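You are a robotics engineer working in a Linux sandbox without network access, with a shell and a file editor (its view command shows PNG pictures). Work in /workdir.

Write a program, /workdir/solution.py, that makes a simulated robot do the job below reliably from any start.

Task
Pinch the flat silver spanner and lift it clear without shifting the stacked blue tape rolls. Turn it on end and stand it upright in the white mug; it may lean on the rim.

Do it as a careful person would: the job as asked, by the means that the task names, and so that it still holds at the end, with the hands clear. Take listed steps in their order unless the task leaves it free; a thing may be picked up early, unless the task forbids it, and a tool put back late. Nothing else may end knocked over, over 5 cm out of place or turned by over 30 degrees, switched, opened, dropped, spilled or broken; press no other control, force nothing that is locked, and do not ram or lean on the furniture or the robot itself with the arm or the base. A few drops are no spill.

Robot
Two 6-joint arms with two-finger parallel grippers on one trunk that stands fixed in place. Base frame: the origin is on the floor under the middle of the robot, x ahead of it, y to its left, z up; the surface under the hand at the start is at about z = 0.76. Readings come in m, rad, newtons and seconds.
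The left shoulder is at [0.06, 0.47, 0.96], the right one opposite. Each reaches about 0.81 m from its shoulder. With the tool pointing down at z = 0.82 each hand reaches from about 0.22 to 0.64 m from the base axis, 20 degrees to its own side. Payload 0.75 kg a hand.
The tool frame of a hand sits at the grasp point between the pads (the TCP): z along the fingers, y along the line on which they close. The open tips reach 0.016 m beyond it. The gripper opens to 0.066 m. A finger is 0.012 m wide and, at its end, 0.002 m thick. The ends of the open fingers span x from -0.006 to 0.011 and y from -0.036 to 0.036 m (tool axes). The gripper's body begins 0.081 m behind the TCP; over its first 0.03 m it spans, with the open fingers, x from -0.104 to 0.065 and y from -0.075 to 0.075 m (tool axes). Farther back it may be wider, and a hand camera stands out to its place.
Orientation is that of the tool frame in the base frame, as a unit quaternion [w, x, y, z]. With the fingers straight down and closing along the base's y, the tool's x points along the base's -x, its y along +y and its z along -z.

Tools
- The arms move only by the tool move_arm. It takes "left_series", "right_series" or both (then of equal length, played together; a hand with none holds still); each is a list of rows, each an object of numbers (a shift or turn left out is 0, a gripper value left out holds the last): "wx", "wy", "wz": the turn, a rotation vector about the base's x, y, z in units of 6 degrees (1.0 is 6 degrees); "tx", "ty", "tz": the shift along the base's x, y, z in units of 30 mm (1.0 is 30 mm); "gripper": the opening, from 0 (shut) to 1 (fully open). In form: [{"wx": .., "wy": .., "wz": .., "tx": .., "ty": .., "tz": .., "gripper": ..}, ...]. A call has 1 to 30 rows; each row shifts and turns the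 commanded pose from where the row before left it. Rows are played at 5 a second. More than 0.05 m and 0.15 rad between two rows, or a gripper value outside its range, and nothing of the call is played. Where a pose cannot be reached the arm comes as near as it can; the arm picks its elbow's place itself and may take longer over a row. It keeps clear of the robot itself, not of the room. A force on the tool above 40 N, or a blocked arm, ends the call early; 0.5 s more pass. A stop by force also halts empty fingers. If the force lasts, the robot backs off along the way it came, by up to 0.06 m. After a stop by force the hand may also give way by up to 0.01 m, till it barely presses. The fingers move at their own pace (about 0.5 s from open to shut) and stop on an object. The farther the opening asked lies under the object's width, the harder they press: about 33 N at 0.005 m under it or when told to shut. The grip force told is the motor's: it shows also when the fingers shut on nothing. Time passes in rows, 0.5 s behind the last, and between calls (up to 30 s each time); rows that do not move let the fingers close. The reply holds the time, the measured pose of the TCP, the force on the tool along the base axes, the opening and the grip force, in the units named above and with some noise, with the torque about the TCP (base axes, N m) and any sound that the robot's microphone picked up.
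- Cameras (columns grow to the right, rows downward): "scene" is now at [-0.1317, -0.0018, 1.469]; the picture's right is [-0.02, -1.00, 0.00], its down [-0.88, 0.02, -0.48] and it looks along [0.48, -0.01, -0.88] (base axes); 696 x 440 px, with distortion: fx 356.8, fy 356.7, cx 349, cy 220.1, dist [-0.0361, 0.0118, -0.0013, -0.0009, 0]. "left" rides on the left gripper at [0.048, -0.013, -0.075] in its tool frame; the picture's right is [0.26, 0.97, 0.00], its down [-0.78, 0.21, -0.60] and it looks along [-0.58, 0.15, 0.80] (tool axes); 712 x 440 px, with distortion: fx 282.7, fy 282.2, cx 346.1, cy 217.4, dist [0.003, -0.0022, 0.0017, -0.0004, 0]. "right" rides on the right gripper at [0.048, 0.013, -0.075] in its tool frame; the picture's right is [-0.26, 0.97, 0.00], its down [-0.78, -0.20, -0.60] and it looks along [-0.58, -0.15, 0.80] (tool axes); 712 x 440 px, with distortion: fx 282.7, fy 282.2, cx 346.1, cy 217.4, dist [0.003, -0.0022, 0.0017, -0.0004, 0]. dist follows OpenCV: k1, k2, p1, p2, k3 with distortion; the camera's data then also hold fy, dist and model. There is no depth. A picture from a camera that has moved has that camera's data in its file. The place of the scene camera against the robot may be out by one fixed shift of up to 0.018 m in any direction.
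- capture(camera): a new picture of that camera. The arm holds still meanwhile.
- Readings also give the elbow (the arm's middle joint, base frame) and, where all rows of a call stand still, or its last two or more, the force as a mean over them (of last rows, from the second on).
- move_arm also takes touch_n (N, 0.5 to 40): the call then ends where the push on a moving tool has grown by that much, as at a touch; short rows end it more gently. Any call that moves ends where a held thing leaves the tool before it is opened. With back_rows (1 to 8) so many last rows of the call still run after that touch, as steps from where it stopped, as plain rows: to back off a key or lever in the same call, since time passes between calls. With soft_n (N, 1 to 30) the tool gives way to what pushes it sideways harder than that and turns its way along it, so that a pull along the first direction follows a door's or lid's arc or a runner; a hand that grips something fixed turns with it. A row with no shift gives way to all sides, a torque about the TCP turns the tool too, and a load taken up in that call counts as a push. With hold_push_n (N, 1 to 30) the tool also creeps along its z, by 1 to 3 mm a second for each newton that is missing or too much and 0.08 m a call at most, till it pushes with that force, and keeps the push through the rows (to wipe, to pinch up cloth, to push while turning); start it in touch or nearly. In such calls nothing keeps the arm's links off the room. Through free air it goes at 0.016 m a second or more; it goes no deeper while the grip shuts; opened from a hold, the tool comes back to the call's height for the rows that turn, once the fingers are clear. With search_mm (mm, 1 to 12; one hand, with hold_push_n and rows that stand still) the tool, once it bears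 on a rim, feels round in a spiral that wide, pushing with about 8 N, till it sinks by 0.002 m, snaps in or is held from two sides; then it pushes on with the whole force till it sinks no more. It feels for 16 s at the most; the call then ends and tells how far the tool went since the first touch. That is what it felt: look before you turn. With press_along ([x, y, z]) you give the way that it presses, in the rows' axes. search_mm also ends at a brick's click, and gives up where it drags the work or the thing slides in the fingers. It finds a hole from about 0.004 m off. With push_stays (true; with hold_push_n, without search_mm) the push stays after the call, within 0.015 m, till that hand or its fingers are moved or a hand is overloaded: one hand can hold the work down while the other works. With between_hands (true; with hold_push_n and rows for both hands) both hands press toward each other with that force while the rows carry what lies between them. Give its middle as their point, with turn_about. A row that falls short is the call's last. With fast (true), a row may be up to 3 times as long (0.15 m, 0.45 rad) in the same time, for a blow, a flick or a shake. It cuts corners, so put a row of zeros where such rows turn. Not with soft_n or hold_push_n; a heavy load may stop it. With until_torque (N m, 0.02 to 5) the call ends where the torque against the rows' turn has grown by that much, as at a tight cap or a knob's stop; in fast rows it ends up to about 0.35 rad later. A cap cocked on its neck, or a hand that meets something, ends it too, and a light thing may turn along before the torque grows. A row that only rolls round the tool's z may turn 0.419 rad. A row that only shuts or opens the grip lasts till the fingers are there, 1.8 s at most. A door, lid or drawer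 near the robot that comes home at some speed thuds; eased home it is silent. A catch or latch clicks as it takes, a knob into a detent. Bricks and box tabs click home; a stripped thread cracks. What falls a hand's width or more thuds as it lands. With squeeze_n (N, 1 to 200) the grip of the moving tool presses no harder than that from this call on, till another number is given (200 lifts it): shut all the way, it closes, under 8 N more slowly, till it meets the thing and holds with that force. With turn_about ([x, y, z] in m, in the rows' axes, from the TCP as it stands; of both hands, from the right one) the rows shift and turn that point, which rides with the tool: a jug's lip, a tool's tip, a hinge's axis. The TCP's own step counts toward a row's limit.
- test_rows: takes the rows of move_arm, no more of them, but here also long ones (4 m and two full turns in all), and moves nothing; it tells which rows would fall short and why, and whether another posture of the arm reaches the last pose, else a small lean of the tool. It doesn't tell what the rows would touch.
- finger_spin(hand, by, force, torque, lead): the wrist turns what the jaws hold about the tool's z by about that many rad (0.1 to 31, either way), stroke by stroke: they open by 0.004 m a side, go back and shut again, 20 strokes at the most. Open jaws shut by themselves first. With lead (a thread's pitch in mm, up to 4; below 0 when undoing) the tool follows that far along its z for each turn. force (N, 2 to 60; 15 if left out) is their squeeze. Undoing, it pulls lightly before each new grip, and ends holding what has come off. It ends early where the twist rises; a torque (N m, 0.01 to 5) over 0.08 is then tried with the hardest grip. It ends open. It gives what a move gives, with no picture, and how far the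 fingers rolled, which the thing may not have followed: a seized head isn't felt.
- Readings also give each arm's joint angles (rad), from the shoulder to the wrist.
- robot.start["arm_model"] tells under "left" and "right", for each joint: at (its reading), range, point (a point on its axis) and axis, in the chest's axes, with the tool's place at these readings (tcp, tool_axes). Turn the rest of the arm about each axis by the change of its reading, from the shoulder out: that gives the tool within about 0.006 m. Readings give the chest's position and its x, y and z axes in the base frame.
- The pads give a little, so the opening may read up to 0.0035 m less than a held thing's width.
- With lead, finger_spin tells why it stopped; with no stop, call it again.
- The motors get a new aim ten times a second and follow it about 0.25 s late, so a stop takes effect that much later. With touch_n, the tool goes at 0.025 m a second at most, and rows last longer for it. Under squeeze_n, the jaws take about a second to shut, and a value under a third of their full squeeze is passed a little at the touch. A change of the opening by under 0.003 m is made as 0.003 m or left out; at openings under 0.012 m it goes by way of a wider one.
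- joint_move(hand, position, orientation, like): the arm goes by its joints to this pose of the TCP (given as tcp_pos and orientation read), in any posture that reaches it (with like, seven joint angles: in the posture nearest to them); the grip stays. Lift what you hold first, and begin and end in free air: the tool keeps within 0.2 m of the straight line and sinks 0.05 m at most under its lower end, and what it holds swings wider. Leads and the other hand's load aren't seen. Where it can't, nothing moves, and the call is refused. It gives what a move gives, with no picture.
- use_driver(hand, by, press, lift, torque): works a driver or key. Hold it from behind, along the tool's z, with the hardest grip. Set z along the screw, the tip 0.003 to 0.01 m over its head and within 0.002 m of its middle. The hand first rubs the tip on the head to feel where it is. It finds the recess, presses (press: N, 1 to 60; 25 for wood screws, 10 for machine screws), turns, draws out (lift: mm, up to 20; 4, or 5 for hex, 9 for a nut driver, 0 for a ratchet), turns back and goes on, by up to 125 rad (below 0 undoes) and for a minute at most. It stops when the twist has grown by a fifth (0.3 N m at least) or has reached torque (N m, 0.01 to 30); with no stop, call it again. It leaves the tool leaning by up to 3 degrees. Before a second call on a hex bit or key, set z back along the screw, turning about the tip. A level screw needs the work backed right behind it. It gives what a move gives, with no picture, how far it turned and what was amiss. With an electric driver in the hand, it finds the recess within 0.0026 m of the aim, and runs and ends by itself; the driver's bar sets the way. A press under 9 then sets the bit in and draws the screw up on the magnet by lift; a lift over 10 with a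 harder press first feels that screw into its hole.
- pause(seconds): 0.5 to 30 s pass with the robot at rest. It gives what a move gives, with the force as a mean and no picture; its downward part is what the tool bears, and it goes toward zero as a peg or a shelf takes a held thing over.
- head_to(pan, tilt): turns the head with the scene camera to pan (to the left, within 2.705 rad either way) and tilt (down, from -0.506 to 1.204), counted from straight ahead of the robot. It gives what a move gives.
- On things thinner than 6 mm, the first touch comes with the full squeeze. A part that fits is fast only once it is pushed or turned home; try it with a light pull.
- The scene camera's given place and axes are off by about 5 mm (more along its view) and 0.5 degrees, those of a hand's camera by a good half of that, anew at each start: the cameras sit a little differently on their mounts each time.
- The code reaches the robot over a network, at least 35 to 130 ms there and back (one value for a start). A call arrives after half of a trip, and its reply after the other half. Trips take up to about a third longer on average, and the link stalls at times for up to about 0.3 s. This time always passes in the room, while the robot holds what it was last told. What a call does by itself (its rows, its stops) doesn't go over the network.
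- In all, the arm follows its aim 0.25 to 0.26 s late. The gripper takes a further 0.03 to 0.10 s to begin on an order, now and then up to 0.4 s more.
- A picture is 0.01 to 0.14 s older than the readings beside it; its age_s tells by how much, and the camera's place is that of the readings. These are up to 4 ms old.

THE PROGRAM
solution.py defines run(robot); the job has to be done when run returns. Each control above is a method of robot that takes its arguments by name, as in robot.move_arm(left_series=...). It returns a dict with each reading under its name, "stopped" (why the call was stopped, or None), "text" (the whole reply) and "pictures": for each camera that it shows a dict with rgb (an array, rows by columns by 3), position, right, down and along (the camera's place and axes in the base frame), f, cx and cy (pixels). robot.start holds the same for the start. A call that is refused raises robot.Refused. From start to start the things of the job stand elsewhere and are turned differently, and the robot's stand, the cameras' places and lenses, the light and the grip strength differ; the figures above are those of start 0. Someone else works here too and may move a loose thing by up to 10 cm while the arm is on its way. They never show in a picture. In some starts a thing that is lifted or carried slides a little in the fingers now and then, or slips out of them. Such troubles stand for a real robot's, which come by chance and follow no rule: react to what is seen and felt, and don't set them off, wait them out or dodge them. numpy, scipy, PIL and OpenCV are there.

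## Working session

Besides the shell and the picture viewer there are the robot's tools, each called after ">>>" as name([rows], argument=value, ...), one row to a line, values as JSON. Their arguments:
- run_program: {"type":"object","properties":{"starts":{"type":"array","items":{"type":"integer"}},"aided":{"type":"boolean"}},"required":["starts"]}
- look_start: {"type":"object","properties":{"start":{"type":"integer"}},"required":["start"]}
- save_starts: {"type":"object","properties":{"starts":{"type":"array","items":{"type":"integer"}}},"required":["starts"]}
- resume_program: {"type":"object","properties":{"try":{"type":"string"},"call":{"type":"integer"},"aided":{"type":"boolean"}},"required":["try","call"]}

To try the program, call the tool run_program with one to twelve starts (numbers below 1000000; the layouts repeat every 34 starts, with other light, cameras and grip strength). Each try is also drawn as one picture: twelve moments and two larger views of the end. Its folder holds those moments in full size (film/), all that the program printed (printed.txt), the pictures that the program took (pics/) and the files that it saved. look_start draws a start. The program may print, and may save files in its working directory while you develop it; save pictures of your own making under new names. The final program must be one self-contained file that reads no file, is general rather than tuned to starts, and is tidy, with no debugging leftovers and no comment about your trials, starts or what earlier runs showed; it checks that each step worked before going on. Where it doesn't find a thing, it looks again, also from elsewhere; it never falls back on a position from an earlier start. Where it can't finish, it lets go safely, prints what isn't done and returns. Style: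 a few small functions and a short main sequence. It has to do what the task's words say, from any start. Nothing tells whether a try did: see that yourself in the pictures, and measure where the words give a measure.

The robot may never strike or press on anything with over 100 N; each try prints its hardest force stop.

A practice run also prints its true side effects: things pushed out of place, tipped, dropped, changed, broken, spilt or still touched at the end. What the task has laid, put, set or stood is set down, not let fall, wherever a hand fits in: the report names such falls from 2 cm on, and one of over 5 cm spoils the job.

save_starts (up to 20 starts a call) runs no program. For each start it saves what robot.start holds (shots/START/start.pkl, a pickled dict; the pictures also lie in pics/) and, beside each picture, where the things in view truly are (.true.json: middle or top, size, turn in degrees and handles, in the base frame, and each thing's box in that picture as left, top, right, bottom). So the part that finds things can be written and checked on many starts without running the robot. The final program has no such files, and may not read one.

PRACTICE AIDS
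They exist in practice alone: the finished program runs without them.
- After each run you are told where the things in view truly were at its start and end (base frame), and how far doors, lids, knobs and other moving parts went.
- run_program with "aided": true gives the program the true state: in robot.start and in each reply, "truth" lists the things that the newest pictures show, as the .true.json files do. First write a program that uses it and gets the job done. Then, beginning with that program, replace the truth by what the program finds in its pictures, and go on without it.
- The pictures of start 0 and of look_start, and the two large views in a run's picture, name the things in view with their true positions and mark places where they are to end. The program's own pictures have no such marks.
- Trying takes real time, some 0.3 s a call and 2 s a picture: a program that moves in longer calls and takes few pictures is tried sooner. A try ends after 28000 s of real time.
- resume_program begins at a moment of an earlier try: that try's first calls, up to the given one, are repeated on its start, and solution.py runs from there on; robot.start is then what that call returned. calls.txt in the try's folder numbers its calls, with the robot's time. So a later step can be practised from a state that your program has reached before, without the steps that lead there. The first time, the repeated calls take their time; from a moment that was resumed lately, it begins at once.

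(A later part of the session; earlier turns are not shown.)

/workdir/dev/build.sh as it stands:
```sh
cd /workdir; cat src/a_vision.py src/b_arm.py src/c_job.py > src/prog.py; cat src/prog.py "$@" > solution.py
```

>>> run_program(starts=[204,205,206,207,211,214,217,224,225,231,233,235])

```text
start 204: the program ran to its end; ended at 91 s after 67 calls; force stops 0; side effects: none; picture: runs/031_start204/film.png
truly, at the start (base frame, m): 14 mm spanner middle [0.43, 0.12, 0.812], turned -90.0 degrees; mug top [0.45, -0.1, 0.767], turned -90.0 degrees; masking tape middle [0.43, 0.12, 0.797], turned -90.0 degrees; masking tape middle [0.43, 0.12, 0.772], turned -90.0 degrees; test box switch middle [0.559, 0.1, 0.812], turned to -12.0 degrees (shut -12.0, open 12.0); black test button middle [0.59, 0.122, 0.812], slid to -0.0 (shut 0.0, open 0.002); red reset button middle [0.59, 0.083, 0.812], slid to -0.0 (shut 0.0, open 0.002); front test outlet middle [0.567, 0.033, 0.801], slid to -0.0 (shut 0.0, open 0.0); cross screwdriver middle [0.55, 0.32, 0.775], turned -96.0 degrees; mug middle [0.45, -0.118, 0.807], turned -90.0 degrees; steel washer middle [0.63, 0.22, 0.761], turned -33.0 degrees; rear test outlet middle [0.621, 0.033, 0.801], slid to -0.0 (shut 0.0, open 0.0); steel nut middle [0.65, 0.29, 0.764], turned -59.0 degrees; steel nut middle [0.675, 0.25, 0.764], turned -33.0 degrees; steel washer middle [0.685, 0.32, 0.761], turned -81.0 degrees; marker pen middle [0.63, 0.45, 0.769], turned -10.0 degrees
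truly, at the end (base frame, m): 14 mm spanner middle [0.466, -0.116, 0.844], turned -38.0 degrees; mug top [0.449, -0.099, 0.767], turned -90.0 degrees; cross screwdriver middle [0.55, 0.32, 0.775], turned -96.0 degrees; masking tape middle [0.43, 0.12, 0.797], turned -90.0 degrees; masking tape middle [0.43, 0.12, 0.772], turned -90.0 degrees; mug middle [0.449, -0.117, 0.807], turned -90.0 degrees; number 4 strip outlet middle [0.61, -0.368, 0.789], slid to -0.0 (shut 0.0, open 0.0)
truly, parts that move: test box switch turns from -12 (shut) to 12 (open) degrees: -12 at the start, -12 to -12 on the way, -12 at the end; black test button slides from 0 (shut) to 2 (open) mm: -0 at the start, -0 to -0 on the way, -0 at the end; red reset button slides from 0 (shut) to 2 (open) mm: -0 at the start, -0 to -0 on the way, -0 at the end; front test outlet slides from 0 (shut) to 0 (open) mm: -0 at the start, -0 to -0 on the way, -0 at the end; rear test outlet slides from 0 (shut) to 0 (open) mm: -0 at the start, -0 to -0 on the way, -0 at the end; number 4 strip outlet slides from 0 (shut) to 0 (open) mm: -0 at the start, -0 to -0 on the way, -0 at the end; power strip switch turns from -12 (shut) to 12 (open) degrees: -12 at the start, -12 to -12 on the way, -12 at the end; number 1 strip outlet slides from 0 (shut) to 0 (open) mm: -0 at the start, -0 to -0 on the way, -0 at the end
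Done: the spanner stands in the mug.

start 205: the program ran to its end; ended at 95 s after 68 calls; force stops 0; side effects: none; picture: runs/031_start205/film.png
truly, at the start (base frame, m): 14 mm spanner middle [0.38, 0.12, 0.812], turned -90.0 degrees; mug top [0.4, -0.1, 0.767], turned -90.0 degrees; mug middle [0.4, -0.118, 0.807], turned -90.0 degrees; masking tape middle [0.38, 0.12, 0.797], turned -90.0 degrees; masking tape middle [0.38, 0.12, 0.772], turned -90.0 degrees; test box switch middle [0.509, 0.1, 0.812], turned to -12.0 degrees (shut -12.0, open 12.0); black test button middle [0.54, 0.122, 0.812], slid to -0.0 (shut 0.0, open 0.002); red reset button middle [0.54, 0.083, 0.812], slid to -0.0 (shut 0.0, open 0.002); power strip cord middle [0.568, -0.18, 0.772]; twist tie middle [0.578, -0.187, 0.776]; front test outlet middle [0.517, 0.033, 0.801], slid to -0.0 (shut 0.0, open 0.0); power strip switch middle [0.584, -0.332, 0.8], turned to -12.0 degrees (shut -12.0, open 12.0); number 4 strip outlet middle [0.56, -0.368, 0.789], slid to -0.0 (shut 0.0, open 0.0); rear test outlet middle [0.571, 0.033, 0.801], slid to -0.0 (shut 0.0, open 0.0); power strip plug middle [0.614, -0.29, 0.776], turned 104.0 degrees; number 1 strip outlet middle [0.618, -0.36, 0.789], slid to -0.0 (shut 0.0, open 0.0)
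truly, at the end (base frame, m): 14 mm spanner middle [0.425, -0.104, 0.844], turned -14.0 degrees; mug top [0.401, -0.1, 0.767], turned -89.0 degrees; cross screwdriver middle [0.5, 0.32, 0.775], turned -96.0 degrees; masking tape middle [0.38, 0.121, 0.797], turned -90.0 degrees; number 4 strip outlet middle [0.56, -0.368, 0.789], slid to -0.0 (shut 0.0, open 0.0); number 5 strip outlet middle [0.571, -0.439, 0.789], slid to -0.0 (shut 0.0, open 0.0); masking tape middle [0.38, 0.12, 0.772], turned -90.0 degrees; power strip switch middle [0.584, -0.332, 0.8], turned to -12.0 degrees (shut -12.0, open 12.0); mug middle [0.401, -0.118, 0.807], turned -89.0 degrees; number 6 strip outlet middle [0.581, -0.51, 0.789], slid to -0.0 (shut 0.0, open 0.0); marker pen middle [0.58, 0.45, 0.769], turned -10.0 degrees; power strip middle [0.599, -0.432, 0.779], turned -82.0 degrees; hour button middle [0.554, -0.595, 0.786], slid to -0.0 (shut 0.0, open 0.002)
truly, parts that move: test box switch turns from -12 (shut) to 12 (open) degrees: -12 at the start, -12 to -12 on the way, -12 at the end; black test button slides from 0 (shut) to 2 (open) mm: -0 at the start, -0 to -0 on the way, -0 at the end; red reset button slides from 0 (shut) to 2 (open) mm: -0 at the start, -0 to -0 on the way, -0 at the end; front test outlet slides from 0 (shut) to 0 (open) mm: -0 at the start, -0 to -0 on the way, -0 at the end; power strip switch turns from -12 (shut) to 12 (open) degrees: -12 at the start, -12 to -12 on the way, -12 at the end; number 4 strip outlet slides from 0 (shut) to 0 (open) mm: -0 at the start, -0 to -0 on the way, -0 at the end; rear test outlet slides from 0 (shut) to 0 (open) mm: -0 at the start, -0 to -0 on the way, -0 at the end; number 1 strip outlet slides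 from 0 (shut) to 0 (open) mm: -0 at the start, -0 to -0 on the way, -0 at the end
Done: the spanner stands in the mug.

start 206: the program ran to its end; ended at 94 s after 64 calls; force stops 0; side effects: none; picture: runs/031_start206/film.png
truly, at the start (base frame, m): 14 mm spanner middle [0.38, 0.22, 0.812], turned -90.0 degrees; mug top [0.4, 0.0, 0.767], turned -90.0 degrees; mug middle [0.4, -0.018, 0.807], turned -90.0 degrees; masking tape middle [0.38, 0.22, 0.797], turned -90.0 degrees; front test outlet middle [0.517, 0.133, 0.801], slid to -0.0 (shut 0.0, open 0.0); power strip cord middle [0.568, -0.08, 0.772]; twist tie middle [0.578, -0.087, 0.776]; masking tape middle [0.38, 0.22, 0.772], turned -90.0 degrees; test box switch middle [0.509, 0.2, 0.812], turned to -12.0 degrees (shut -12.0, open 12.0); rear test outlet middle [0.571, 0.133, 0.801], slid to -0.0 (shut 0.0, open 0.0); cross screwdriver middle [0.5, 0.42, 0.775], turned -96.0 degrees; power strip switch middle [0.585, -0.232, 0.8], turned to -12.0 degrees (shut -12.0, open 12.0); number 4 strip outlet middle [0.56, -0.268, 0.789], slid to -0.0 (shut 0.0, open 0.0); steel washer middle [0.58, 0.32, 0.761], turned -33.0 degrees; power strip plug middle [0.615, -0.19, 0.776], turned 104.0 degrees; steel nut middle [0.6, 0.39, 0.764], turned -59.0 degrees
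truly, at the end (base frame, m): 14 mm spanner middle [0.423, -0.007, 0.844], turned -18.0 degrees; masking tape middle [0.38, 0.22, 0.797], turned -90.0 degrees; masking tape middle [0.38, 0.22, 0.772], turned -90.0 degrees; cross screwdriver middle [0.5, 0.42, 0.775], turned -96.0 degrees; test box switch middle [0.509, 0.2, 0.812], turned to -12.0 degrees (shut -12.0, open 12.0); hour button middle [0.554, -0.495, 0.786], slid to -0.0 (shut 0.0, open 0.002); clock plug middle [0.578, -0.509, 0.814], turned 3.0 degrees; number 5 strip outlet middle [0.571, -0.339, 0.789], slid to -0.0 (shut 0.0, open 0.0); minute button middle [0.554, -0.529, 0.786], slid to -0.0 (shut 0.0, open 0.002); number 6 strip outlet middle [0.581, -0.409, 0.789], slid to -0.0 (shut 0.0, open 0.0); number 4 strip outlet middle [0.56, -0.268, 0.789], slid to -0.0 (shut 0.0, open 0.0); alarm set button middle [0.554, -0.557, 0.786], slid to -0.0 (shut 0.0, open 0.002); alarm switch middle [0.553, -0.589, 0.786], turned to -12.0 degrees (shut -12.0, open 12.0); steel washer middle [0.58, 0.32, 0.761], turned -33.0 degrees; power strip middle [0.599, -0.331, 0.779], turned -82.0 degrees
truly, parts that move: front test outlet slides from 0 (shut) to 0 (open) mm: -0 at the start, -0 to -0 on the way, -0 at the end; test box switch turns from -12 (shut) to 12 (open) degrees: -12 at the start, -12 to -12 on the way, -12 at the end; rear test outlet slides from 0 (shut) to 0 (open) mm: -0 at the start, -0 to -0 on the way, -0 at the end; power strip switch turns from -12 (shut) to 12 (open) degrees: -12 at the start, -12 to -12 on the way, -12 at the end; number 4 strip outlet slides from 0 (shut) to 0 (open) mm: -0 at the start, -0 to -0 on the way, -0 at the end; number 1 strip outlet slides from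 0 (shut) to 0 (open) mm: -0 at the start, -0 to -0 on the way, -0 at the end; number 5 strip outlet slides from 0 (shut) to 0 (open) mm: -0 at the start, -0 to -0 on the way, -0 at the end; number 6 strip outlet slides from 0 (shut) to 0 (open) mm: -0 at the start, -0 to -0 on the way, -0 at the end
Done: the spanner stands in the mug.

start 207: the program ran to its end; ended at 90 s after 63 calls; force stops 0; side effects: none; picture: runs/031_start207/film.png
truly, at the start (base frame, m): 14 mm spanner middle [0.38, 0.17, 0.812], turned -90.0 degrees; mug top [0.4, -0.05, 0.767], turned -90.0 degrees; masking tape middle [0.38, 0.17, 0.797], turned -90.0 degrees; mug middle [0.4, -0.068, 0.807], turned -90.0 degrees; masking tape middle [0.38, 0.17, 0.772], turned -90.0 degrees; test box switch middle [0.509, 0.15, 0.812], turned to -12.0 degrees (shut -12.0, open 12.0); black test button middle [0.54, 0.172, 0.812], slid to -0.0 (shut 0.0, open 0.002); red reset button middle [0.54, 0.133, 0.812], slid to -0.0 (shut 0.0, open 0.002); front test outlet middle [0.517, 0.083, 0.801], slid to -0.0 (shut 0.0, open 0.0); rear test outlet middle [0.571, 0.083, 0.801], slid to -0.0 (shut 0.0, open 0.0); power strip cord middle [0.568, -0.13, 0.772]; twist tie middle [0.578, -0.137, 0.776]; cross screwdriver middle [0.5, 0.37, 0.775], turned -96.0 degrees; steel washer middle [0.58, 0.27, 0.761], turned -33.0 degrees; power strip switch middle [0.584, -0.282, 0.8], turned to -12.0 degrees (shut -12.0, open 12.0); number 4 strip outlet middle [0.56, -0.318, 0.789], slid to -0.0 (shut 0.0, open 0.0)
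truly, at the end (base frame, m): 14 mm spanner middle [0.425, -0.047, 0.844], turned -4.0 degrees; mug top [0.4, -0.048, 0.767], turned -86.0 degrees; masking tape middle [0.38, 0.17, 0.797], turned -90.0 degrees; cross screwdriver middle [0.5, 0.37, 0.775], turned -96.0 degrees; masking tape middle [0.38, 0.17, 0.772], turned -90.0 degrees; number 5 strip outlet middle [0.571, -0.389, 0.789], slid to -0.0 (shut 0.0, open 0.0); number 4 strip outlet middle [0.56, -0.318, 0.789], slid to -0.0 (shut 0.0, open 0.0); number 6 strip outlet middle [0.581, -0.46, 0.789], slid to -0.0 (shut 0.0, open 0.0); hour button middle [0.554, -0.545, 0.786], slid to -0.0 (shut 0.0, open 0.002); clock plug middle [0.578, -0.559, 0.814], turned 3.0 degrees; test box switch middle [0.509, 0.15, 0.812], turned to -12.0 degrees (shut -12.0, open 12.0); power strip switch middle [0.584, -0.282, 0.8], turned to -12.0 degrees (shut -12.0, open 12.0); minute button middle [0.554, -0.579, 0.786], slid to -0.0 (shut 0.0, open 0.002); power strip middle [0.599, -0.382, 0.779], turned -82.0 degrees; alarm set button middle [0.554, -0.607, 0.786], slid to -0.0 (shut 0.0, open 0.002)
truly, parts that move: test box switch turns from -12 (shut) to 12 (open) degrees: -12 at the start, -12 to -12 on the way, -12 at the end; black test button slides from 0 (shut) to 2 (open) mm: -0 at the start, -0 to -0 on the way, -0 at the end; red reset button slides from 0 (shut) to 2 (open) mm: -0 at the start, -0 to -0 on the way, -0 at the end; front test outlet slides from 0 (shut) to 0 (open) mm: -0 at the start, -0 to -0 on the way, -0 at the end; rear test outlet slides from 0 (shut) to 0 (open) mm: -0 at the start, -0 to -0 on the way, -0 at the end; power strip switch turns from -12 (shut) to 12 (open) degrees: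 -12 at the start, -12 to -12 on the way, -12 at the end; number 4 strip outlet slides from 0 (shut) to 0 (open) mm: -0 at the start, -0 to -0 on the way, -0 at the end; number 5 strip outlet slides from 0 (shut) to 0 (open) mm: -0 at the start, -0 to -0 on the way, -0 at the end
Done: the spanner stands in the mug.

start 211: the program ran to its end; ended at 93 s after 65 calls; force stops 0; side effects: none; picture: runs/031_start211/film.png
truly, at the start (base frame, m): 14 mm spanner middle [0.38, 0.07, 0.812], turned -90.0 degrees; mug top [0.4, -0.15, 0.767], turned -90.0 degrees; masking tape middle [0.38, 0.07, 0.797], turned -90.0 degrees; masking tape middle [0.38, 0.07, 0.772], turned -90.0 degrees; test box switch middle [0.509, 0.05, 0.812], turned to -12.0 degrees (shut -12.0, open 12.0); mug middle [0.4, -0.168, 0.807], turned -90.0 degrees; black test button middle [0.54, 0.072, 0.812], slid to -0.0 (shut 0.0, open 0.002); red reset button middle [0.54, 0.033, 0.812], slid to -0.0 (shut 0.0, open 0.002); front test outlet middle [0.517, -0.017, 0.801], slid to -0.0 (shut 0.0, open 0.0); rear test outlet middle [0.571, -0.017, 0.801], slid to -0.0 (shut 0.0, open 0.0); cross screwdriver middle [0.5, 0.27, 0.775], turned -96.0 degrees; steel washer middle [0.58, 0.17, 0.761], turned -33.0 degrees; steel nut middle [0.6, 0.24, 0.764], turned -59.0 degrees; power strip cord middle [0.568, -0.23, 0.772]; steel nut middle [0.625, 0.2, 0.764], turned -33.0 degrees; twist tie middle [0.578, -0.237, 0.776]
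truly, at the end (base frame, m): 14 mm spanner middle [0.423, -0.16, 0.844], turned -29.0 degrees; mug top [0.4, -0.15, 0.767], turned -90.0 degrees; mug middle [0.4, -0.168, 0.807], turned -90.0 degrees; cross screwdriver middle [0.5, 0.27, 0.775], turned -96.0 degrees; number 4 strip outlet middle [0.56, -0.418, 0.789], slid to -0.0 (shut 0.0, open 0.0); power strip switch middle [0.584, -0.382, 0.8], turned to -12.0 degrees (shut -12.0, open 12.0); number 5 strip outlet middle [0.571, -0.489, 0.789], slid to -0.0 (shut 0.0, open 0.0); marker pen middle [0.58, 0.4, 0.769], turned -10.0 degrees; masking tape middle [0.38, 0.07, 0.797], turned -90.0 degrees; power strip middle [0.599, -0.482, 0.779], turned -82.0 degrees
truly, parts that move: test box switch turns from -12 (shut) to 12 (open) degrees: -12 at the start, -12 to -12 on the way, -12 at the end; black test button slides from 0 (shut) to 2 (open) mm: -0 at the start, -0 to -0 on the way, -0 at the end; red reset button slides from 0 (shut) to 2 (open) mm: -0 at the start, -0 to -0 on the way, -0 at the end; front test outlet slides from 0 (shut) to 0 (open) mm: -0 at the start, -0 to -0 on the way, -0 at the end; rear test outlet slides from 0 (shut) to 0 (open) mm: -0 at the start, -0 to -0 on the way, -0 at the end; power strip switch turns from -12 (shut) to 12 (open) degrees: -12 at the start, -12 to -12 on the way, -12 at the end; number 4 strip outlet slides from 0 (shut) to 0 (open) mm: -0 at the start, -0 to -0 on the way, -0 at the end; number 5 strip outlet slides from 0 (shut) to 0 (open) mm: -0 at the start, -0 to -0 on the way, -0 at the end
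Done: the spanner stands in the mug.

start 214: the program ran to its end; ended at 73 s after 55 calls; force stops 0; side effects: none; picture: runs/031_start214/film.png
truly, at the start (base frame, m): 14 mm spanner middle [0.38, 0.02, 0.812], turned -90.0 degrees; mug top [0.4, -0.2, 0.767], turned -90.0 degrees; masking tape middle [0.38, 0.02, 0.797], turned -90.0 degrees; masking tape middle [0.38, 0.02, 0.772], turned -90.0 degrees; mug middle [0.4, -0.218, 0.807], turned -90.0 degrees; test box switch middle [0.509, 0.0, 0.812], turned to -12.0 degrees (shut -12.0, open 12.0); black test button middle [0.54, 0.022, 0.812], slid to -0.0 (shut 0.0, open 0.002); red reset button middle [0.54, -0.017, 0.812], slid to -0.0 (shut 0.0, open 0.002); front test outlet middle [0.517, -0.067, 0.801], slid to -0.0 (shut 0.0, open 0.0); cross screwdriver middle [0.5, 0.22, 0.775], turned -96.0 degrees; rear test outlet middle [0.571, -0.067, 0.801], slid to -0.0 (shut 0.0, open 0.0); steel washer middle [0.58, 0.12, 0.761], turned -33.0 degrees; power strip cord middle [0.568, -0.28, 0.772]; twist tie middle [0.578, -0.287, 0.776]; steel nut middle [0.6, 0.19, 0.764], turned -59.0 degrees; steel nut middle [0.625, 0.15, 0.764], turned -33.0 degrees
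truly, at the end (base frame, m): 14 mm spanner middle [0.374, 0.019, 0.817], turned -90.0 degrees; mug top [0.4, -0.2, 0.767], turned -90.0 degrees; mug middle [0.4, -0.218, 0.807], turned -90.0 degrees; number 4 strip outlet middle [0.56, -0.468, 0.789], slid to -0.0 (shut 0.0, open 0.0); cross screwdriver middle [0.5, 0.22, 0.775], turned -96.0 degrees; power strip switch middle [0.584, -0.432, 0.8], turned to -12.0 degrees (shut -12.0, open 12.0); number 5 strip outlet middle [0.571, -0.539, 0.789], slid to -0.0 (shut 0.0, open 0.0); marker pen middle [0.58, 0.35, 0.769], turned -10.0 degrees; power strip cord middle [0.568, -0.28, 0.772]; twist tie middle [0.578, -0.287, 0.776]
truly, parts that move: test box switch turns from -12 (shut) to 12 (open) degrees: -12 at the start, -12 to -12 on the way, -12 at the end; black test button slides from 0 (shut) to 2 (open) mm: -0 at the start, -0 to -0 on the way, -0 at the end; red reset button slides from 0 (shut) to 2 (open) mm: -0 at the start, -0 to -0 on the way, -0 at the end; front test outlet slides from 0 (shut) to 0 (open) mm: -0 at the start, -0 to -0 on the way, -0 at the end; rear test outlet slides from 0 (shut) to 0 (open) mm: -0 at the start, -0 to -0 on the way, -0 at the end; power strip switch turns from -12 (shut) to 12 (open) degrees: -12 at the start, -12 to -12 on the way, -12 at the end; number 4 strip outlet slides from 0 (shut) to 0 (open) mm: -0 at the start, -0 to -0 on the way, -0 at the end; number 5 strip outlet slides from 0 (shut) to 0 (open) mm: -0 at the start, -0 to -0 on the way, -0 at the end
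Setback: the spanner has swung round in the pinch.
Setback: neither hand can get at both the spanner and the mug.
Setback: neither hand can get at both the spanner and the mug.
Setback: neither hand can get at both the spanner and the mug.
Setback: neither hand can get at both the spanner and the mug.
Not done: the spanner is not seen standing in the mug.

start 217: the program ran to its end; ended at 86 s after 61 calls; force stops 0; side effects: none; picture: runs/031_start217/film.png
truly, at the start (base frame, m): 14 mm spanner middle [0.48, 0.12, 0.812], turned -90.0 degrees; mug middle [0.5, -0.118, 0.807], turned -90.0 degrees; masking tape middle [0.48, 0.12, 0.797], turned -90.0 degrees; masking tape middle [0.48, 0.12, 0.772], turned -90.0 degrees; test box switch middle [0.609, 0.1, 0.812], turned to -12.0 degrees (shut -12.0, open 12.0); black test button middle [0.64, 0.122, 0.812], slid to -0.0 (shut 0.0, open 0.002); red reset button middle [0.64, 0.083, 0.812], slid to -0.0 (shut 0.0, open 0.002); front test outlet middle [0.617, 0.033, 0.801], slid to -0.0 (shut 0.0, open 0.0); cross screwdriver middle [0.6, 0.32, 0.775], turned -96.0 degrees; power strip cord middle [0.668, -0.18, 0.772]; twist tie middle [0.678, -0.187, 0.776]
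truly, at the end (base frame, m): 14 mm spanner middle [0.518, -0.119, 0.844], turned -44.0 degrees; mug top [0.501, -0.101, 0.767], turned -92.0 degrees; masking tape middle [0.48, 0.12, 0.797], turned -90.0 degrees
truly, parts that move: test box switch turns from -12 (shut) to 12 (open) degrees: -12 at the start, -12 to -12 on the way, -12 at the end; black test button slides from 0 (shut) to 2 (open) mm: -0 at the start, -0 to -0 on the way, -0 at the end; red reset button slides from 0 (shut) to 2 (open) mm: -0 at the start, -0 to -0 on the way, -0 at the end; front test outlet slides from 0 (shut) to 0 (open) mm: -0 at the start, -0 to -0 on the way, -0 at the end; rear test outlet slides from 0 (shut) to 0 (open) mm: -0 at the start, -0 to -0 on the way, -0 at the end; power strip switch turns from -12 (shut) to 12 (open) degrees: -12 at the start, -12 to -12 on the way, -12 at the end; number 4 strip outlet slides from 0 (shut) to 0 (open) mm: -0 at the start, -0 to -0 on the way, -0 at the end; number 1 strip outlet slides from 0 (shut) to 0 (open) mm: -0 at the start, -0 to -0 on the way, -0 at the end
Done: the spanner stands in the mug.

start 224: the program ran to its end; ended at 233 s after 142 calls; force stops 0; side effects: none; picture: runs/031_start224/film.png
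truly, at the start (base frame, m): 14 mm spanner middle [0.48, 0.02, 0.812], turned -90.0 degrees; mug top [0.5, -0.2, 0.767], turned -90.0 degrees; mug middle [0.5, -0.218, 0.807], turned -90.0 degrees; masking tape middle [0.48, 0.02, 0.797], turned -90.0 degrees; masking tape middle [0.48, 0.02, 0.772], turned -90.0 degrees; power strip cord middle [0.668, -0.28, 0.772]; twist tie middle [0.678, -0.287, 0.776]; test box switch middle [0.609, 0.0, 0.812], turned to -12.0 degrees (shut -12.0, open 12.0); front test outlet middle [0.617, -0.067, 0.801], slid to -0.0 (shut 0.0, open 0.0); power strip switch middle [0.684, -0.432, 0.8], turned to -12.0 degrees (shut -12.0, open 12.0); number 4 strip outlet middle [0.66, -0.468, 0.789], slid to -0.0 (shut 0.0, open 0.0); black test button middle [0.64, 0.022, 0.812], slid to -0.0 (shut 0.0, open 0.002); red reset button middle [0.64, -0.017, 0.812], slid to -0.0 (shut 0.0, open 0.002); rear test outlet middle [0.671, -0.067, 0.801], slid to -0.0 (shut 0.0, open 0.0); power strip plug middle [0.714, -0.39, 0.776], turned 104.0 degrees; cross screwdriver middle [0.6, 0.22, 0.775], turned -96.0 degrees
truly, at the end (base frame, m): 14 mm spanner middle [0.517, -0.187, 0.846], turned 42.0 degrees; mug top [0.5, -0.2, 0.767], turned -90.0 degrees; mug middle [0.5, -0.218, 0.807], turned -90.0 degrees
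truly, parts that move: test box switch turns from -12 (shut) to 12 (open) degrees: -12 at the start, -12 to -12 on the way, -12 at the end; front test outlet slides from 0 (shut) to 0 (open) mm: -0 at the start, -0 to -0 on the way, -0 at the end; power strip switch turns from -12 (shut) to 12 (open) degrees: -12 at the start, -12 to -12 on the way, -12 at the end; number 4 strip outlet slides from 0 (shut) to 0 (open) mm: -0 at the start, -0 to -0 on the way, -0 at the end; black test button slides from 0 (shut) to 2 (open) mm: -0 at the start, -0 to -0 on the way, -0 at the end; red reset button slides from 0 (shut) to 2 (open) mm: -0 at the start, -0 to -0 on the way, -0 at the end; rear test outlet slides from 0 (shut) to 0 (open) mm: -0 at the start, -0 to -0 on the way, -0 at the end; number 1 strip outlet slides from 0 (shut) to 0 (open) mm: -0 at the start, -0 to -0 on the way, -0 at the end
Setback: no camera shows the spanner together with the mug and the tape.
Setback: no camera shows the spanner together with the mug and the tape.
Setback: the spanner is not where it was seen.
Setback: no camera shows the spanner together with the mug and the tape.
Setback: no camera shows the spanner together with the mug and the tape.
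Not done: the spanner is not seen standing in the mug.

start 225: the program ran to its end; ended at 71 s after 57 calls; force stops 0; side effects: none; picture: runs/031_start225/film.png
truly, at the start (base frame, m): 14 mm spanner middle [0.43, 0.07, 0.812], turned -90.0 degrees; mug top [0.45, -0.15, 0.767], turned -90.0 degrees; mug middle [0.45, -0.168, 0.807], turned -90.0 degrees; masking tape middle [0.43, 0.07, 0.797], turned -90.0 degrees; masking tape middle [0.43, 0.07, 0.772], turned -90.0 degrees; test box switch middle [0.559, 0.05, 0.812], turned to -12.0 degrees (shut -12.0, open 12.0); black test button middle [0.59, 0.072, 0.812], slid to -0.0 (shut 0.0, open 0.002); front test outlet middle [0.567, -0.017, 0.801], slid to -0.0 (shut 0.0, open 0.0); power strip cord middle [0.618, -0.23, 0.772]; red reset button middle [0.59, 0.033, 0.812], slid to -0.0 (shut 0.0, open 0.002); twist tie middle [0.628, -0.237, 0.776]; rear test outlet middle [0.621, -0.017, 0.801], slid to -0.0 (shut 0.0, open 0.0); cross screwdriver middle [0.55, 0.27, 0.775], turned -96.0 degrees; power strip switch middle [0.634, -0.382, 0.8], turned to -12.0 degrees (shut -12.0, open 12.0); number 4 strip outlet middle [0.61, -0.418, 0.789], slid to -0.0 (shut 0.0, open 0.0); steel washer middle [0.63, 0.17, 0.761], turned -33.0 degrees
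truly, at the end (base frame, m): 14 mm spanner middle [0.466, -0.131, 0.844], turned 40.0 degrees; mug top [0.45, -0.15, 0.767], turned -90.0 degrees; mug middle [0.45, -0.168, 0.807], turned -90.0 degrees; cross screwdriver middle [0.55, 0.27, 0.775], turned -96.0 degrees; number 4 strip outlet middle [0.61, -0.418, 0.789], slid to -0.0 (shut 0.0, open 0.0)
truly, parts that move: test box switch turns from -12 (shut) to 12 (open) degrees: -12 at the start, -12 to -12 on the way, -12 at the end; black test button slides from 0 (shut) to 2 (open) mm: -0 at the start, -0 to -0 on the way, -0 at the end; front test outlet slides from 0 (shut) to 0 (open) mm: -0 at the start, -0 to -0 on the way, -0 at the end; red reset button slides from 0 (shut) to 2 (open) mm: -0 at the start, -0 to -0 on the way, -0 at the end; rear test outlet slides from 0 (shut) to 0 (open) mm: -0 at the start, -0 to -0 on the way, -0 at the end; power strip switch turns from -12 (shut) to 12 (open) degrees: -12 at the start, -12 to -12 on the way, -12 at the end; number 4 strip outlet slides from 0 (shut) to 0 (open) mm: -0 at the start, -0 to -0 on the way, -0 at the end; number 5 strip outlet slides from 0 (shut) to 0 (open) mm: -0 at the start, -0 to -0 on the way, -0 at the end
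Done: the spanner stands in the mug.

start 231: the program ran to its end; ended at 93 s after 65 calls; force stops 0; side effects: none; picture: runs/031_start231/film.png
truly, at the start (base frame, m): 14 mm spanner middle [0.38, 0.12, 0.812], turned -90.0 degrees; mug top [0.4, -0.1, 0.767], turned -90.0 degrees; masking tape middle [0.38, 0.12, 0.797], turned -90.0 degrees; masking tape middle [0.38, 0.12, 0.772], turned -90.0 degrees; test box switch middle [0.509, 0.1, 0.812], turned to -12.0 degrees (shut -12.0, open 12.0); mug middle [0.4, -0.118, 0.807], turned -90.0 degrees; black test button middle [0.54, 0.122, 0.812], slid to -0.0 (shut 0.0, open 0.002); red reset button middle [0.54, 0.083, 0.812], slid to -0.0 (shut 0.0, open 0.002); front test outlet middle [0.517, 0.033, 0.801], slid to -0.0 (shut 0.0, open 0.0); rear test outlet middle [0.571, 0.033, 0.801], slid to -0.0 (shut 0.0, open 0.0); cross screwdriver middle [0.5, 0.32, 0.775], turned -96.0 degrees; steel washer middle [0.58, 0.22, 0.761], turned -33.0 degrees; steel nut middle [0.6, 0.29, 0.764], turned -59.0 degrees; steel nut middle [0.625, 0.25, 0.764], turned -33.0 degrees; power strip cord middle [0.568, -0.18, 0.772]; twist tie middle [0.578, -0.187, 0.776]
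truly, at the end (base frame, m): 14 mm spanner middle [0.425, -0.106, 0.844], turned -24.0 degrees; mug top [0.401, -0.099, 0.767], turned -90.0 degrees; cross screwdriver middle [0.5, 0.32, 0.775], turned -96.0 degrees; masking tape middle [0.38, 0.12, 0.797], turned -90.0 degrees; number 4 strip outlet middle [0.56, -0.368, 0.789], slid to -0.0 (shut 0.0, open 0.0); number 5 strip outlet middle [0.571, -0.439, 0.789], slid to -0.0 (shut 0.0, open 0.0); masking tape middle [0.38, 0.12, 0.772], turned -90.0 degrees; mug middle [0.401, -0.117, 0.807], turned -90.0 degrees; power strip switch middle [0.585, -0.332, 0.8], turned to -12.0 degrees (shut -12.0, open 12.0); number 6 strip outlet middle [0.581, -0.509, 0.789], slid to -0.0 (shut 0.0, open 0.0); marker pen middle [0.58, 0.45, 0.769], turned -10.0 degrees; power strip middle [0.599, -0.431, 0.779], turned -82.0 degrees; hour button middle [0.554, -0.595, 0.786], slid to -0.0 (shut 0.0, open 0.002)
truly, parts that move: test box switch turns from -12 (shut) to 12 (open) degrees: -12 at the start, -12 to -12 on the way, -12 at the end; black test button slides from 0 (shut) to 2 (open) mm: -0 at the start, -0 to -0 on the way, -0 at the end; red reset button slides from 0 (shut) to 2 (open) mm: -0 at the start, -0 to -0 on the way, -0 at the end; front test outlet slides from 0 (shut) to 0 (open) mm: -0 at the start, -0 to -0 on the way, -0 at the end; rear test outlet slides from 0 (shut) to 0 (open) mm: -0 at the start, -0 to -0 on the way, -0 at the end; number 4 strip outlet slides from 0 (shut) to 0 (open) mm: -0 at the start, -0 to -0 on the way, -0 at the end; power strip switch turns from -12 (shut) to 12 (open) degrees: -12 at the start, -12 to -12 on the way, -12 at the end; number 5 strip outlet slides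 from 0 (shut) to 0 (open) mm: -0 at the start, -0 to -0 on the way, -0 at the end
Done: the spanner stands in the mug.

start 233: the program ran to its end; ended at 72 s after 57 calls; force stops 0; side effects: none; picture: runs/031_start233/film.png
truly, at the start (base frame, m): 14 mm spanner middle [0.48, 0.02, 0.812], turned -90.0 degrees; masking tape middle [0.48, 0.02, 0.797], turned -90.0 degrees; mug middle [0.5, -0.218, 0.807], turned -90.0 degrees; masking tape middle [0.48, 0.02, 0.772], turned -90.0 degrees; test box switch middle [0.609, 0.0, 0.812], turned to -12.0 degrees (shut -12.0, open 12.0); black test button middle [0.64, 0.022, 0.812], slid to -0.0 (shut 0.0, open 0.002); red reset button middle [0.64, -0.017, 0.812], slid to -0.0 (shut 0.0, open 0.002); cross screwdriver middle [0.6, 0.22, 0.775], turned -96.0 degrees; front test outlet middle [0.617, -0.067, 0.801], slid to -0.0 (shut 0.0, open 0.0); power strip cord middle [0.668, -0.28, 0.772]; twist tie middle [0.678, -0.287, 0.776]; rear test outlet middle [0.671, -0.067, 0.801], slid to -0.0 (shut 0.0, open 0.0); steel washer middle [0.68, 0.12, 0.761], turned -33.0 degrees
truly, at the end (base frame, m): 14 mm spanner middle [0.524, -0.205, 0.844], turned -11.0 degrees; mug middle [0.5, -0.218, 0.807], turned -90.0 degrees
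truly, parts that move: test box switch turns from -12 (shut) to 12 (open) degrees: -12 at the start, -12 to -12 on the way, -12 at the end; black test button slides from 0 (shut) to 2 (open) mm: -0 at the start, -0 to -0 on the way, -0 at the end; red reset button slides from 0 (shut) to 2 (open) mm: -0 at the start, -0 to -0 on the way, -0 at the end; front test outlet slides from 0 (shut) to 0 (open) mm: -0 at the start, -0 to -0 on the way, -0 at the end; rear test outlet slides from 0 (shut) to 0 (open) mm: -0 at the start, -0 to -0 on the way, -0 at the end; number 4 strip outlet slides from 0 (shut) to 0 (open) mm: -0 at the start, -0 to -0 on the way, -0 at the end; power strip switch turns from -12 (shut) to 12 (open) degrees: -12 at the start, -12 to -12 on the way, -12 at the end; number 5 strip outlet slides from 0 (shut) to 0 (open) mm: -0 at the start, -0 to -0 on the way, -0 at the end
Done: the spanner stands in the mug.

start 235: the program ran to its end; ended at 89 s after 62 calls; force stops 0; side effects: none; picture: runs/031_start235/film.png
truly, at the start (base frame, m): 14 mm spanner middle [0.48, 0.12, 0.812], turned -90.0 degrees; mug middle [0.5, -0.118, 0.807], turned -90.0 degrees; masking tape middle [0.48, 0.12, 0.797], turned -90.0 degrees; masking tape middle [0.48, 0.12, 0.772], turned -90.0 degrees; test box switch middle [0.609, 0.1, 0.812], turned to -12.0 degrees (shut -12.0, open 12.0); power strip cord middle [0.668, -0.18, 0.772]; twist tie middle [0.678, -0.187, 0.776]; front test outlet middle [0.617, 0.033, 0.801], slid to -0.0 (shut 0.0, open 0.0); black test button middle [0.64, 0.122, 0.812], slid to -0.0 (shut 0.0, open 0.002); red reset button middle [0.64, 0.083, 0.812], slid to -0.0 (shut 0.0, open 0.002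); power strip switch middle [0.684, -0.332, 0.8], turned to -12.0 degrees (shut -12.0, open 12.0); number 4 strip outlet middle [0.66, -0.368, 0.789], slid to -0.0 (shut 0.0, open 0.0); rear test outlet middle [0.671, 0.033, 0.801], slid to -0.0 (shut 0.0, open 0.0); power strip plug middle [0.714, -0.29, 0.776], turned 104.0 degrees; number 1 strip outlet middle [0.718, -0.36, 0.789], slid to -0.0 (shut 0.0, open 0.0); number 5 strip outlet middle [0.671, -0.439, 0.789], slid to -0.0 (shut 0.0, open 0.0)
truly, at the end (base frame, m): 14 mm spanner middle [0.524, -0.099, 0.844], turned -5.0 degrees; masking tape middle [0.48, 0.12, 0.797], turned -90.0 degrees
truly, parts that move: test box switch turns from -12 (shut) to 12 (open) degrees: -12 at the start, -12 to -12 on the way, -12 at the end; front test outlet slides from 0 (shut) to 0 (open) mm: -0 at the start, -0 to -0 on the way, -0 at the end; black test button slides from 0 (shut) to 2 (open) mm: -0 at the start, -0 to -0 on the way, -0 at the end; red reset button slides from 0 (shut) to 2 (open) mm: -0 at the start, -0 to -0 on the way, -0 at the end; power strip switch turns from -12 (shut) to 12 (open) degrees: -12 at the start, -12 to -12 on the way, -12 at the end; number 4 strip outlet slides from 0 (shut) to 0 (open) mm: -0 at the start, -0 to -0 on the way, -0 at the end; rear test outlet slides from 0 (shut) to 0 (open) mm: -0 at the start, -0 to -0 on the way, -0 at the end; number 1 strip outlet slides from 0 (shut) to 0 (open) mm: -0 at the start, -0 to -0 on the way, -0 at the end
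Done: the spanner stands in the mug.
```

View /workdir/runs/031_start214/film.png

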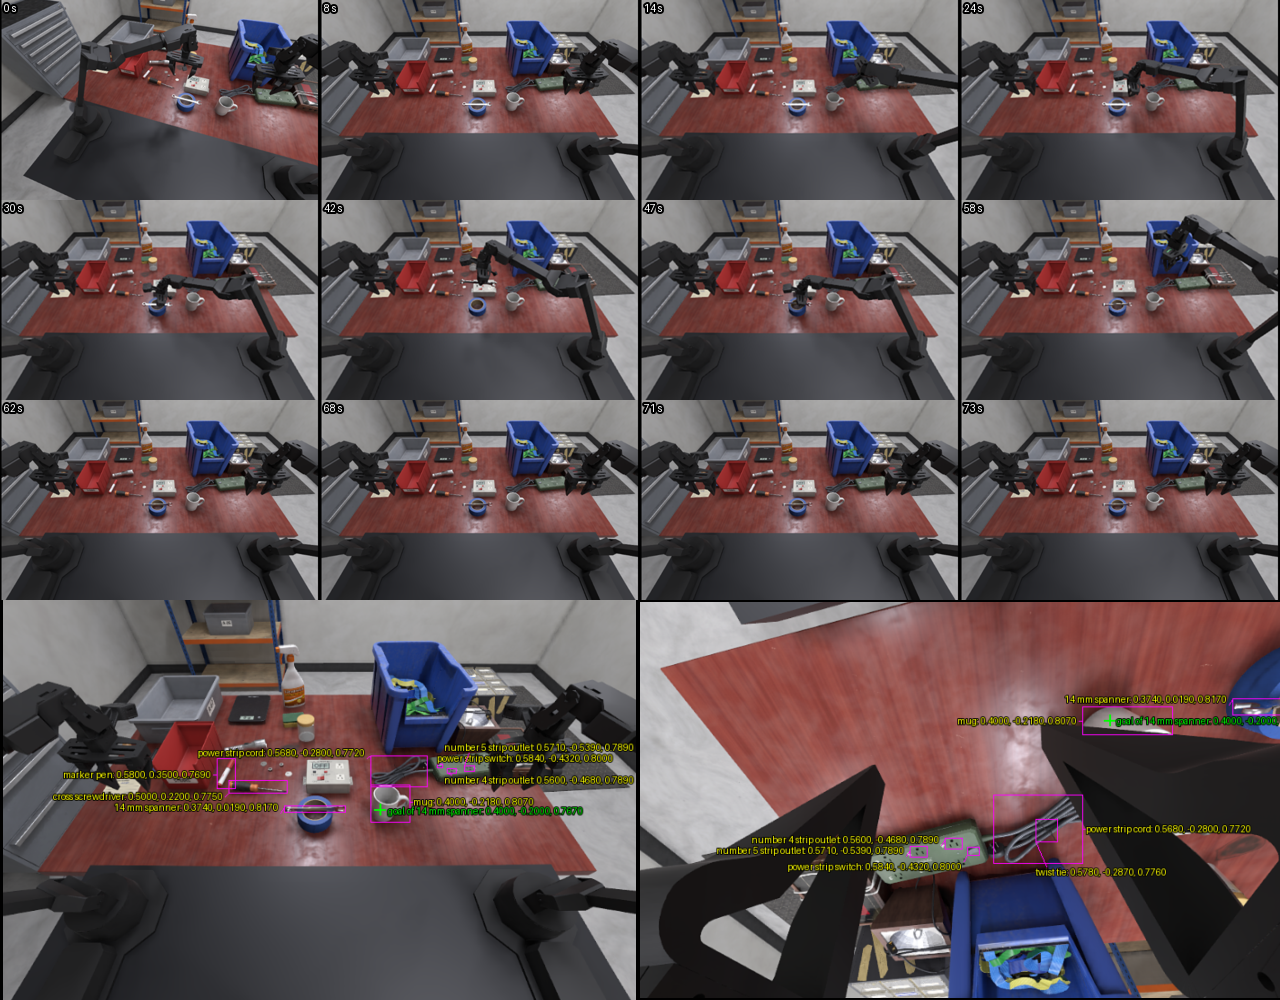

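```bash
cd /workdir; ls runs/031_start214/pics runs/031_start224/pics | grep png | tr '\n' ' '; cut -c1-150 runs/031_start214/calls.txt | head -70
```

```text
000_left.png 000_right.png 000_scene.png 007_scene.png 012_right.png 017_right.png 021_right.png 023_right.png 025_right.png 028_right.png 036_right.png 039_right.png 061_scene.png 062_scene.png 063_scene.png 064_scene.png 065_scene.png 000_left.png 000_right.png 000_scene.png 007_scene.png 013_right.png 017_right.png 021_right.png 023_right.png 025_right.png 027_right.png 030_right.png 040_right.png 044_right.png 049_right.png 053_right.png 057_right.png 059_right.png 077_scene.png 081_left.png 088_right.png 093_scene.png 097_left.png 104_right.png 109_scene.png 112_left.png 120_right.png 128_right.png 136_right.png 142_scene.png 145_left.png 151_right.png 156_scene.png 159_left.png 166_right.png 1 2.0 s move_arm
2 3.8 s move_arm
3 4.6 s move_arm
4 6.3 s move_arm
5 7.6 s head_to
6 7.6 s capture
7 10.7 s move_arm
8 13.7 s move_arm
9 16.4 s move_arm
10 16.4 s capture
11 18.8 s move_arm
12 20.8 s move_arm
13 22.5 s move_arm
14 22.6 s capture
15 24.4 s move_arm
16 26.3 s move_arm
17 26.4 s capture
18 27.9 s move_arm
19 28.0 s capture
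20 29.1 s move_arm
21 29.1 s capture
22 30.4 s move_arm
23 30.5 s capture
24 31.6 s move_arm
25 32.3 s move_arm
26 33.1 s move_arm
27 33.8 s move_arm
28 34.6 s move_arm
29 35.5 s move_arm
30 35.5 s capture
31 37.3 s move_arm
32 38.8 s move_arm
33 38.9 s capture
34 41.5 s move_arm
35 42.9 s move_arm
36 43.6 s move_arm
37 45.8 s move_arm
38 46.5 s move_arm
39 47.3 s move_arm
40 48.0 s move_arm
41 48.8 s move_arm
42 49.5 s move_arm
43 50.3 s move_arm
44 51.6 s move_arm
45 53.2 s move_arm
46 55.7 s move_arm
47 57.9 s move_arm
48 60.0 s move_arm
49 60.8 s move_arm
50 62.3 s move_arm
51 62.4 s capture
52 65.1 s capture
53 67.9 s capture
54 70.7 s capture
55 73.3 s capture
```

```bash
cd /workdir && python3 - <<'E'
import cv2,numpy as np
d='runs/031_start214/pics/'
g=lambda im:(255*(im/255)**.7).astype(np.uint8)
ims=[g(cv2.imread(d+n+'_right.png')) for n in ('036','039')]
sc=[cv2.resize(cv2.imread(d+n+'_scene.png')[170:280,260:438],(712,440),interpolation=cv2.INTER_CUBIC) for n in ('007','061')]
cv2.imwrite('m0.png',np.vstack([np.hstack(ims),np.hstack(sc)]))
E
cat runs/031_start214/pics/039_right.json
```

```text
{"position": [0.3583, -0.0535, 0.8956], "right": [-0.9404, 0.3252, 0.0988], "down": [0.2897, 0.6147, 0.7336], "along": [0.1778, 0.7185, -0.6724], "f": 282.7, "cx": 346.1, "cy": 217.4, "fy": 282.2, "dist": [0.003, -0.0022, 0.0017, -0.0004, 0], "model": "radial", "age_s": 0.028}
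```

View /workdir/m0.png

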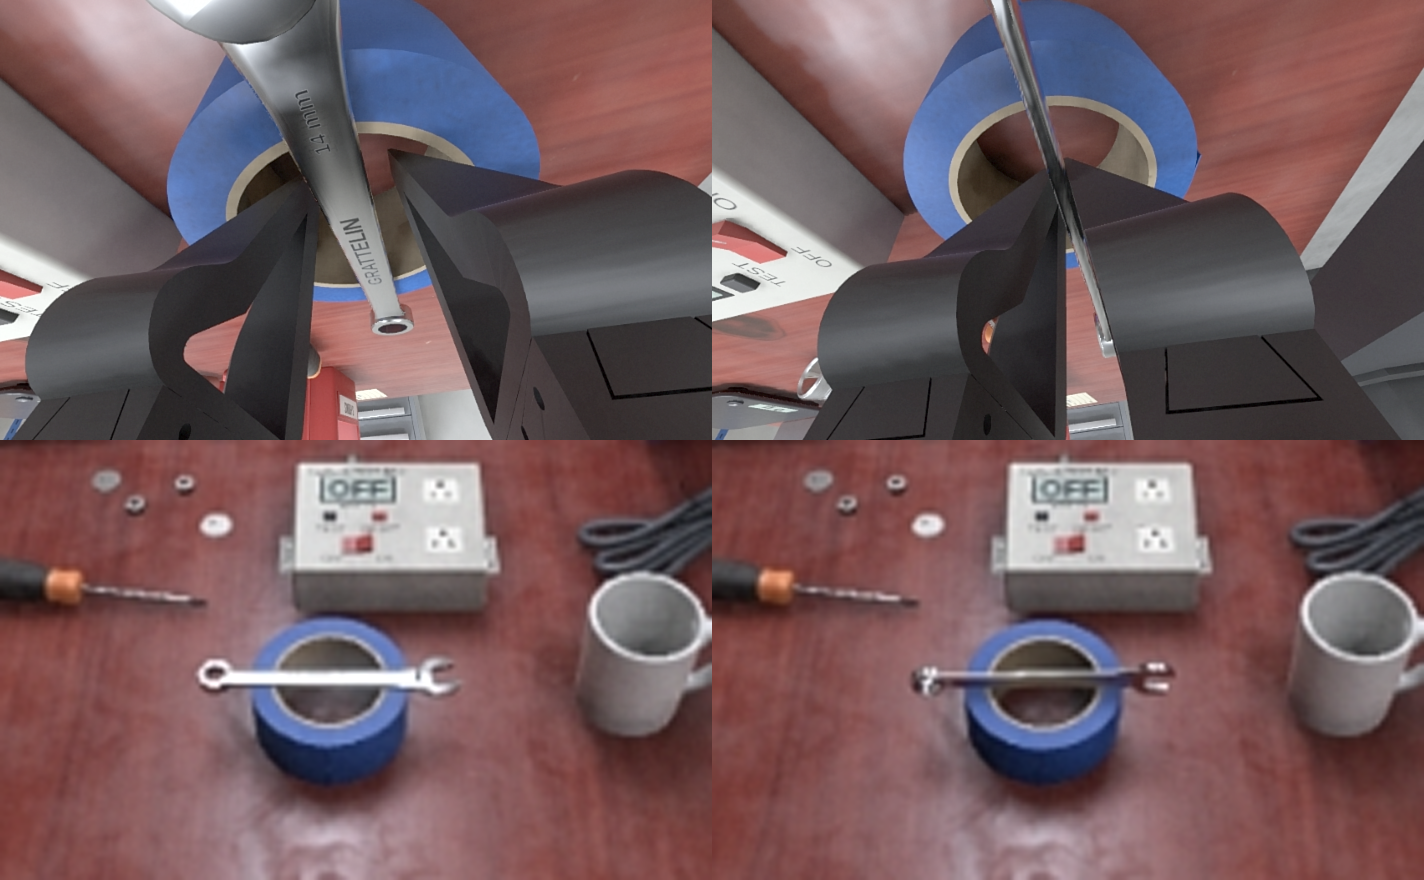

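```bash
cd /workdir && cp solution.py dev/v6_solution.py && sh dev/build.sh dev/hook.py
```

```text
(no output)
```

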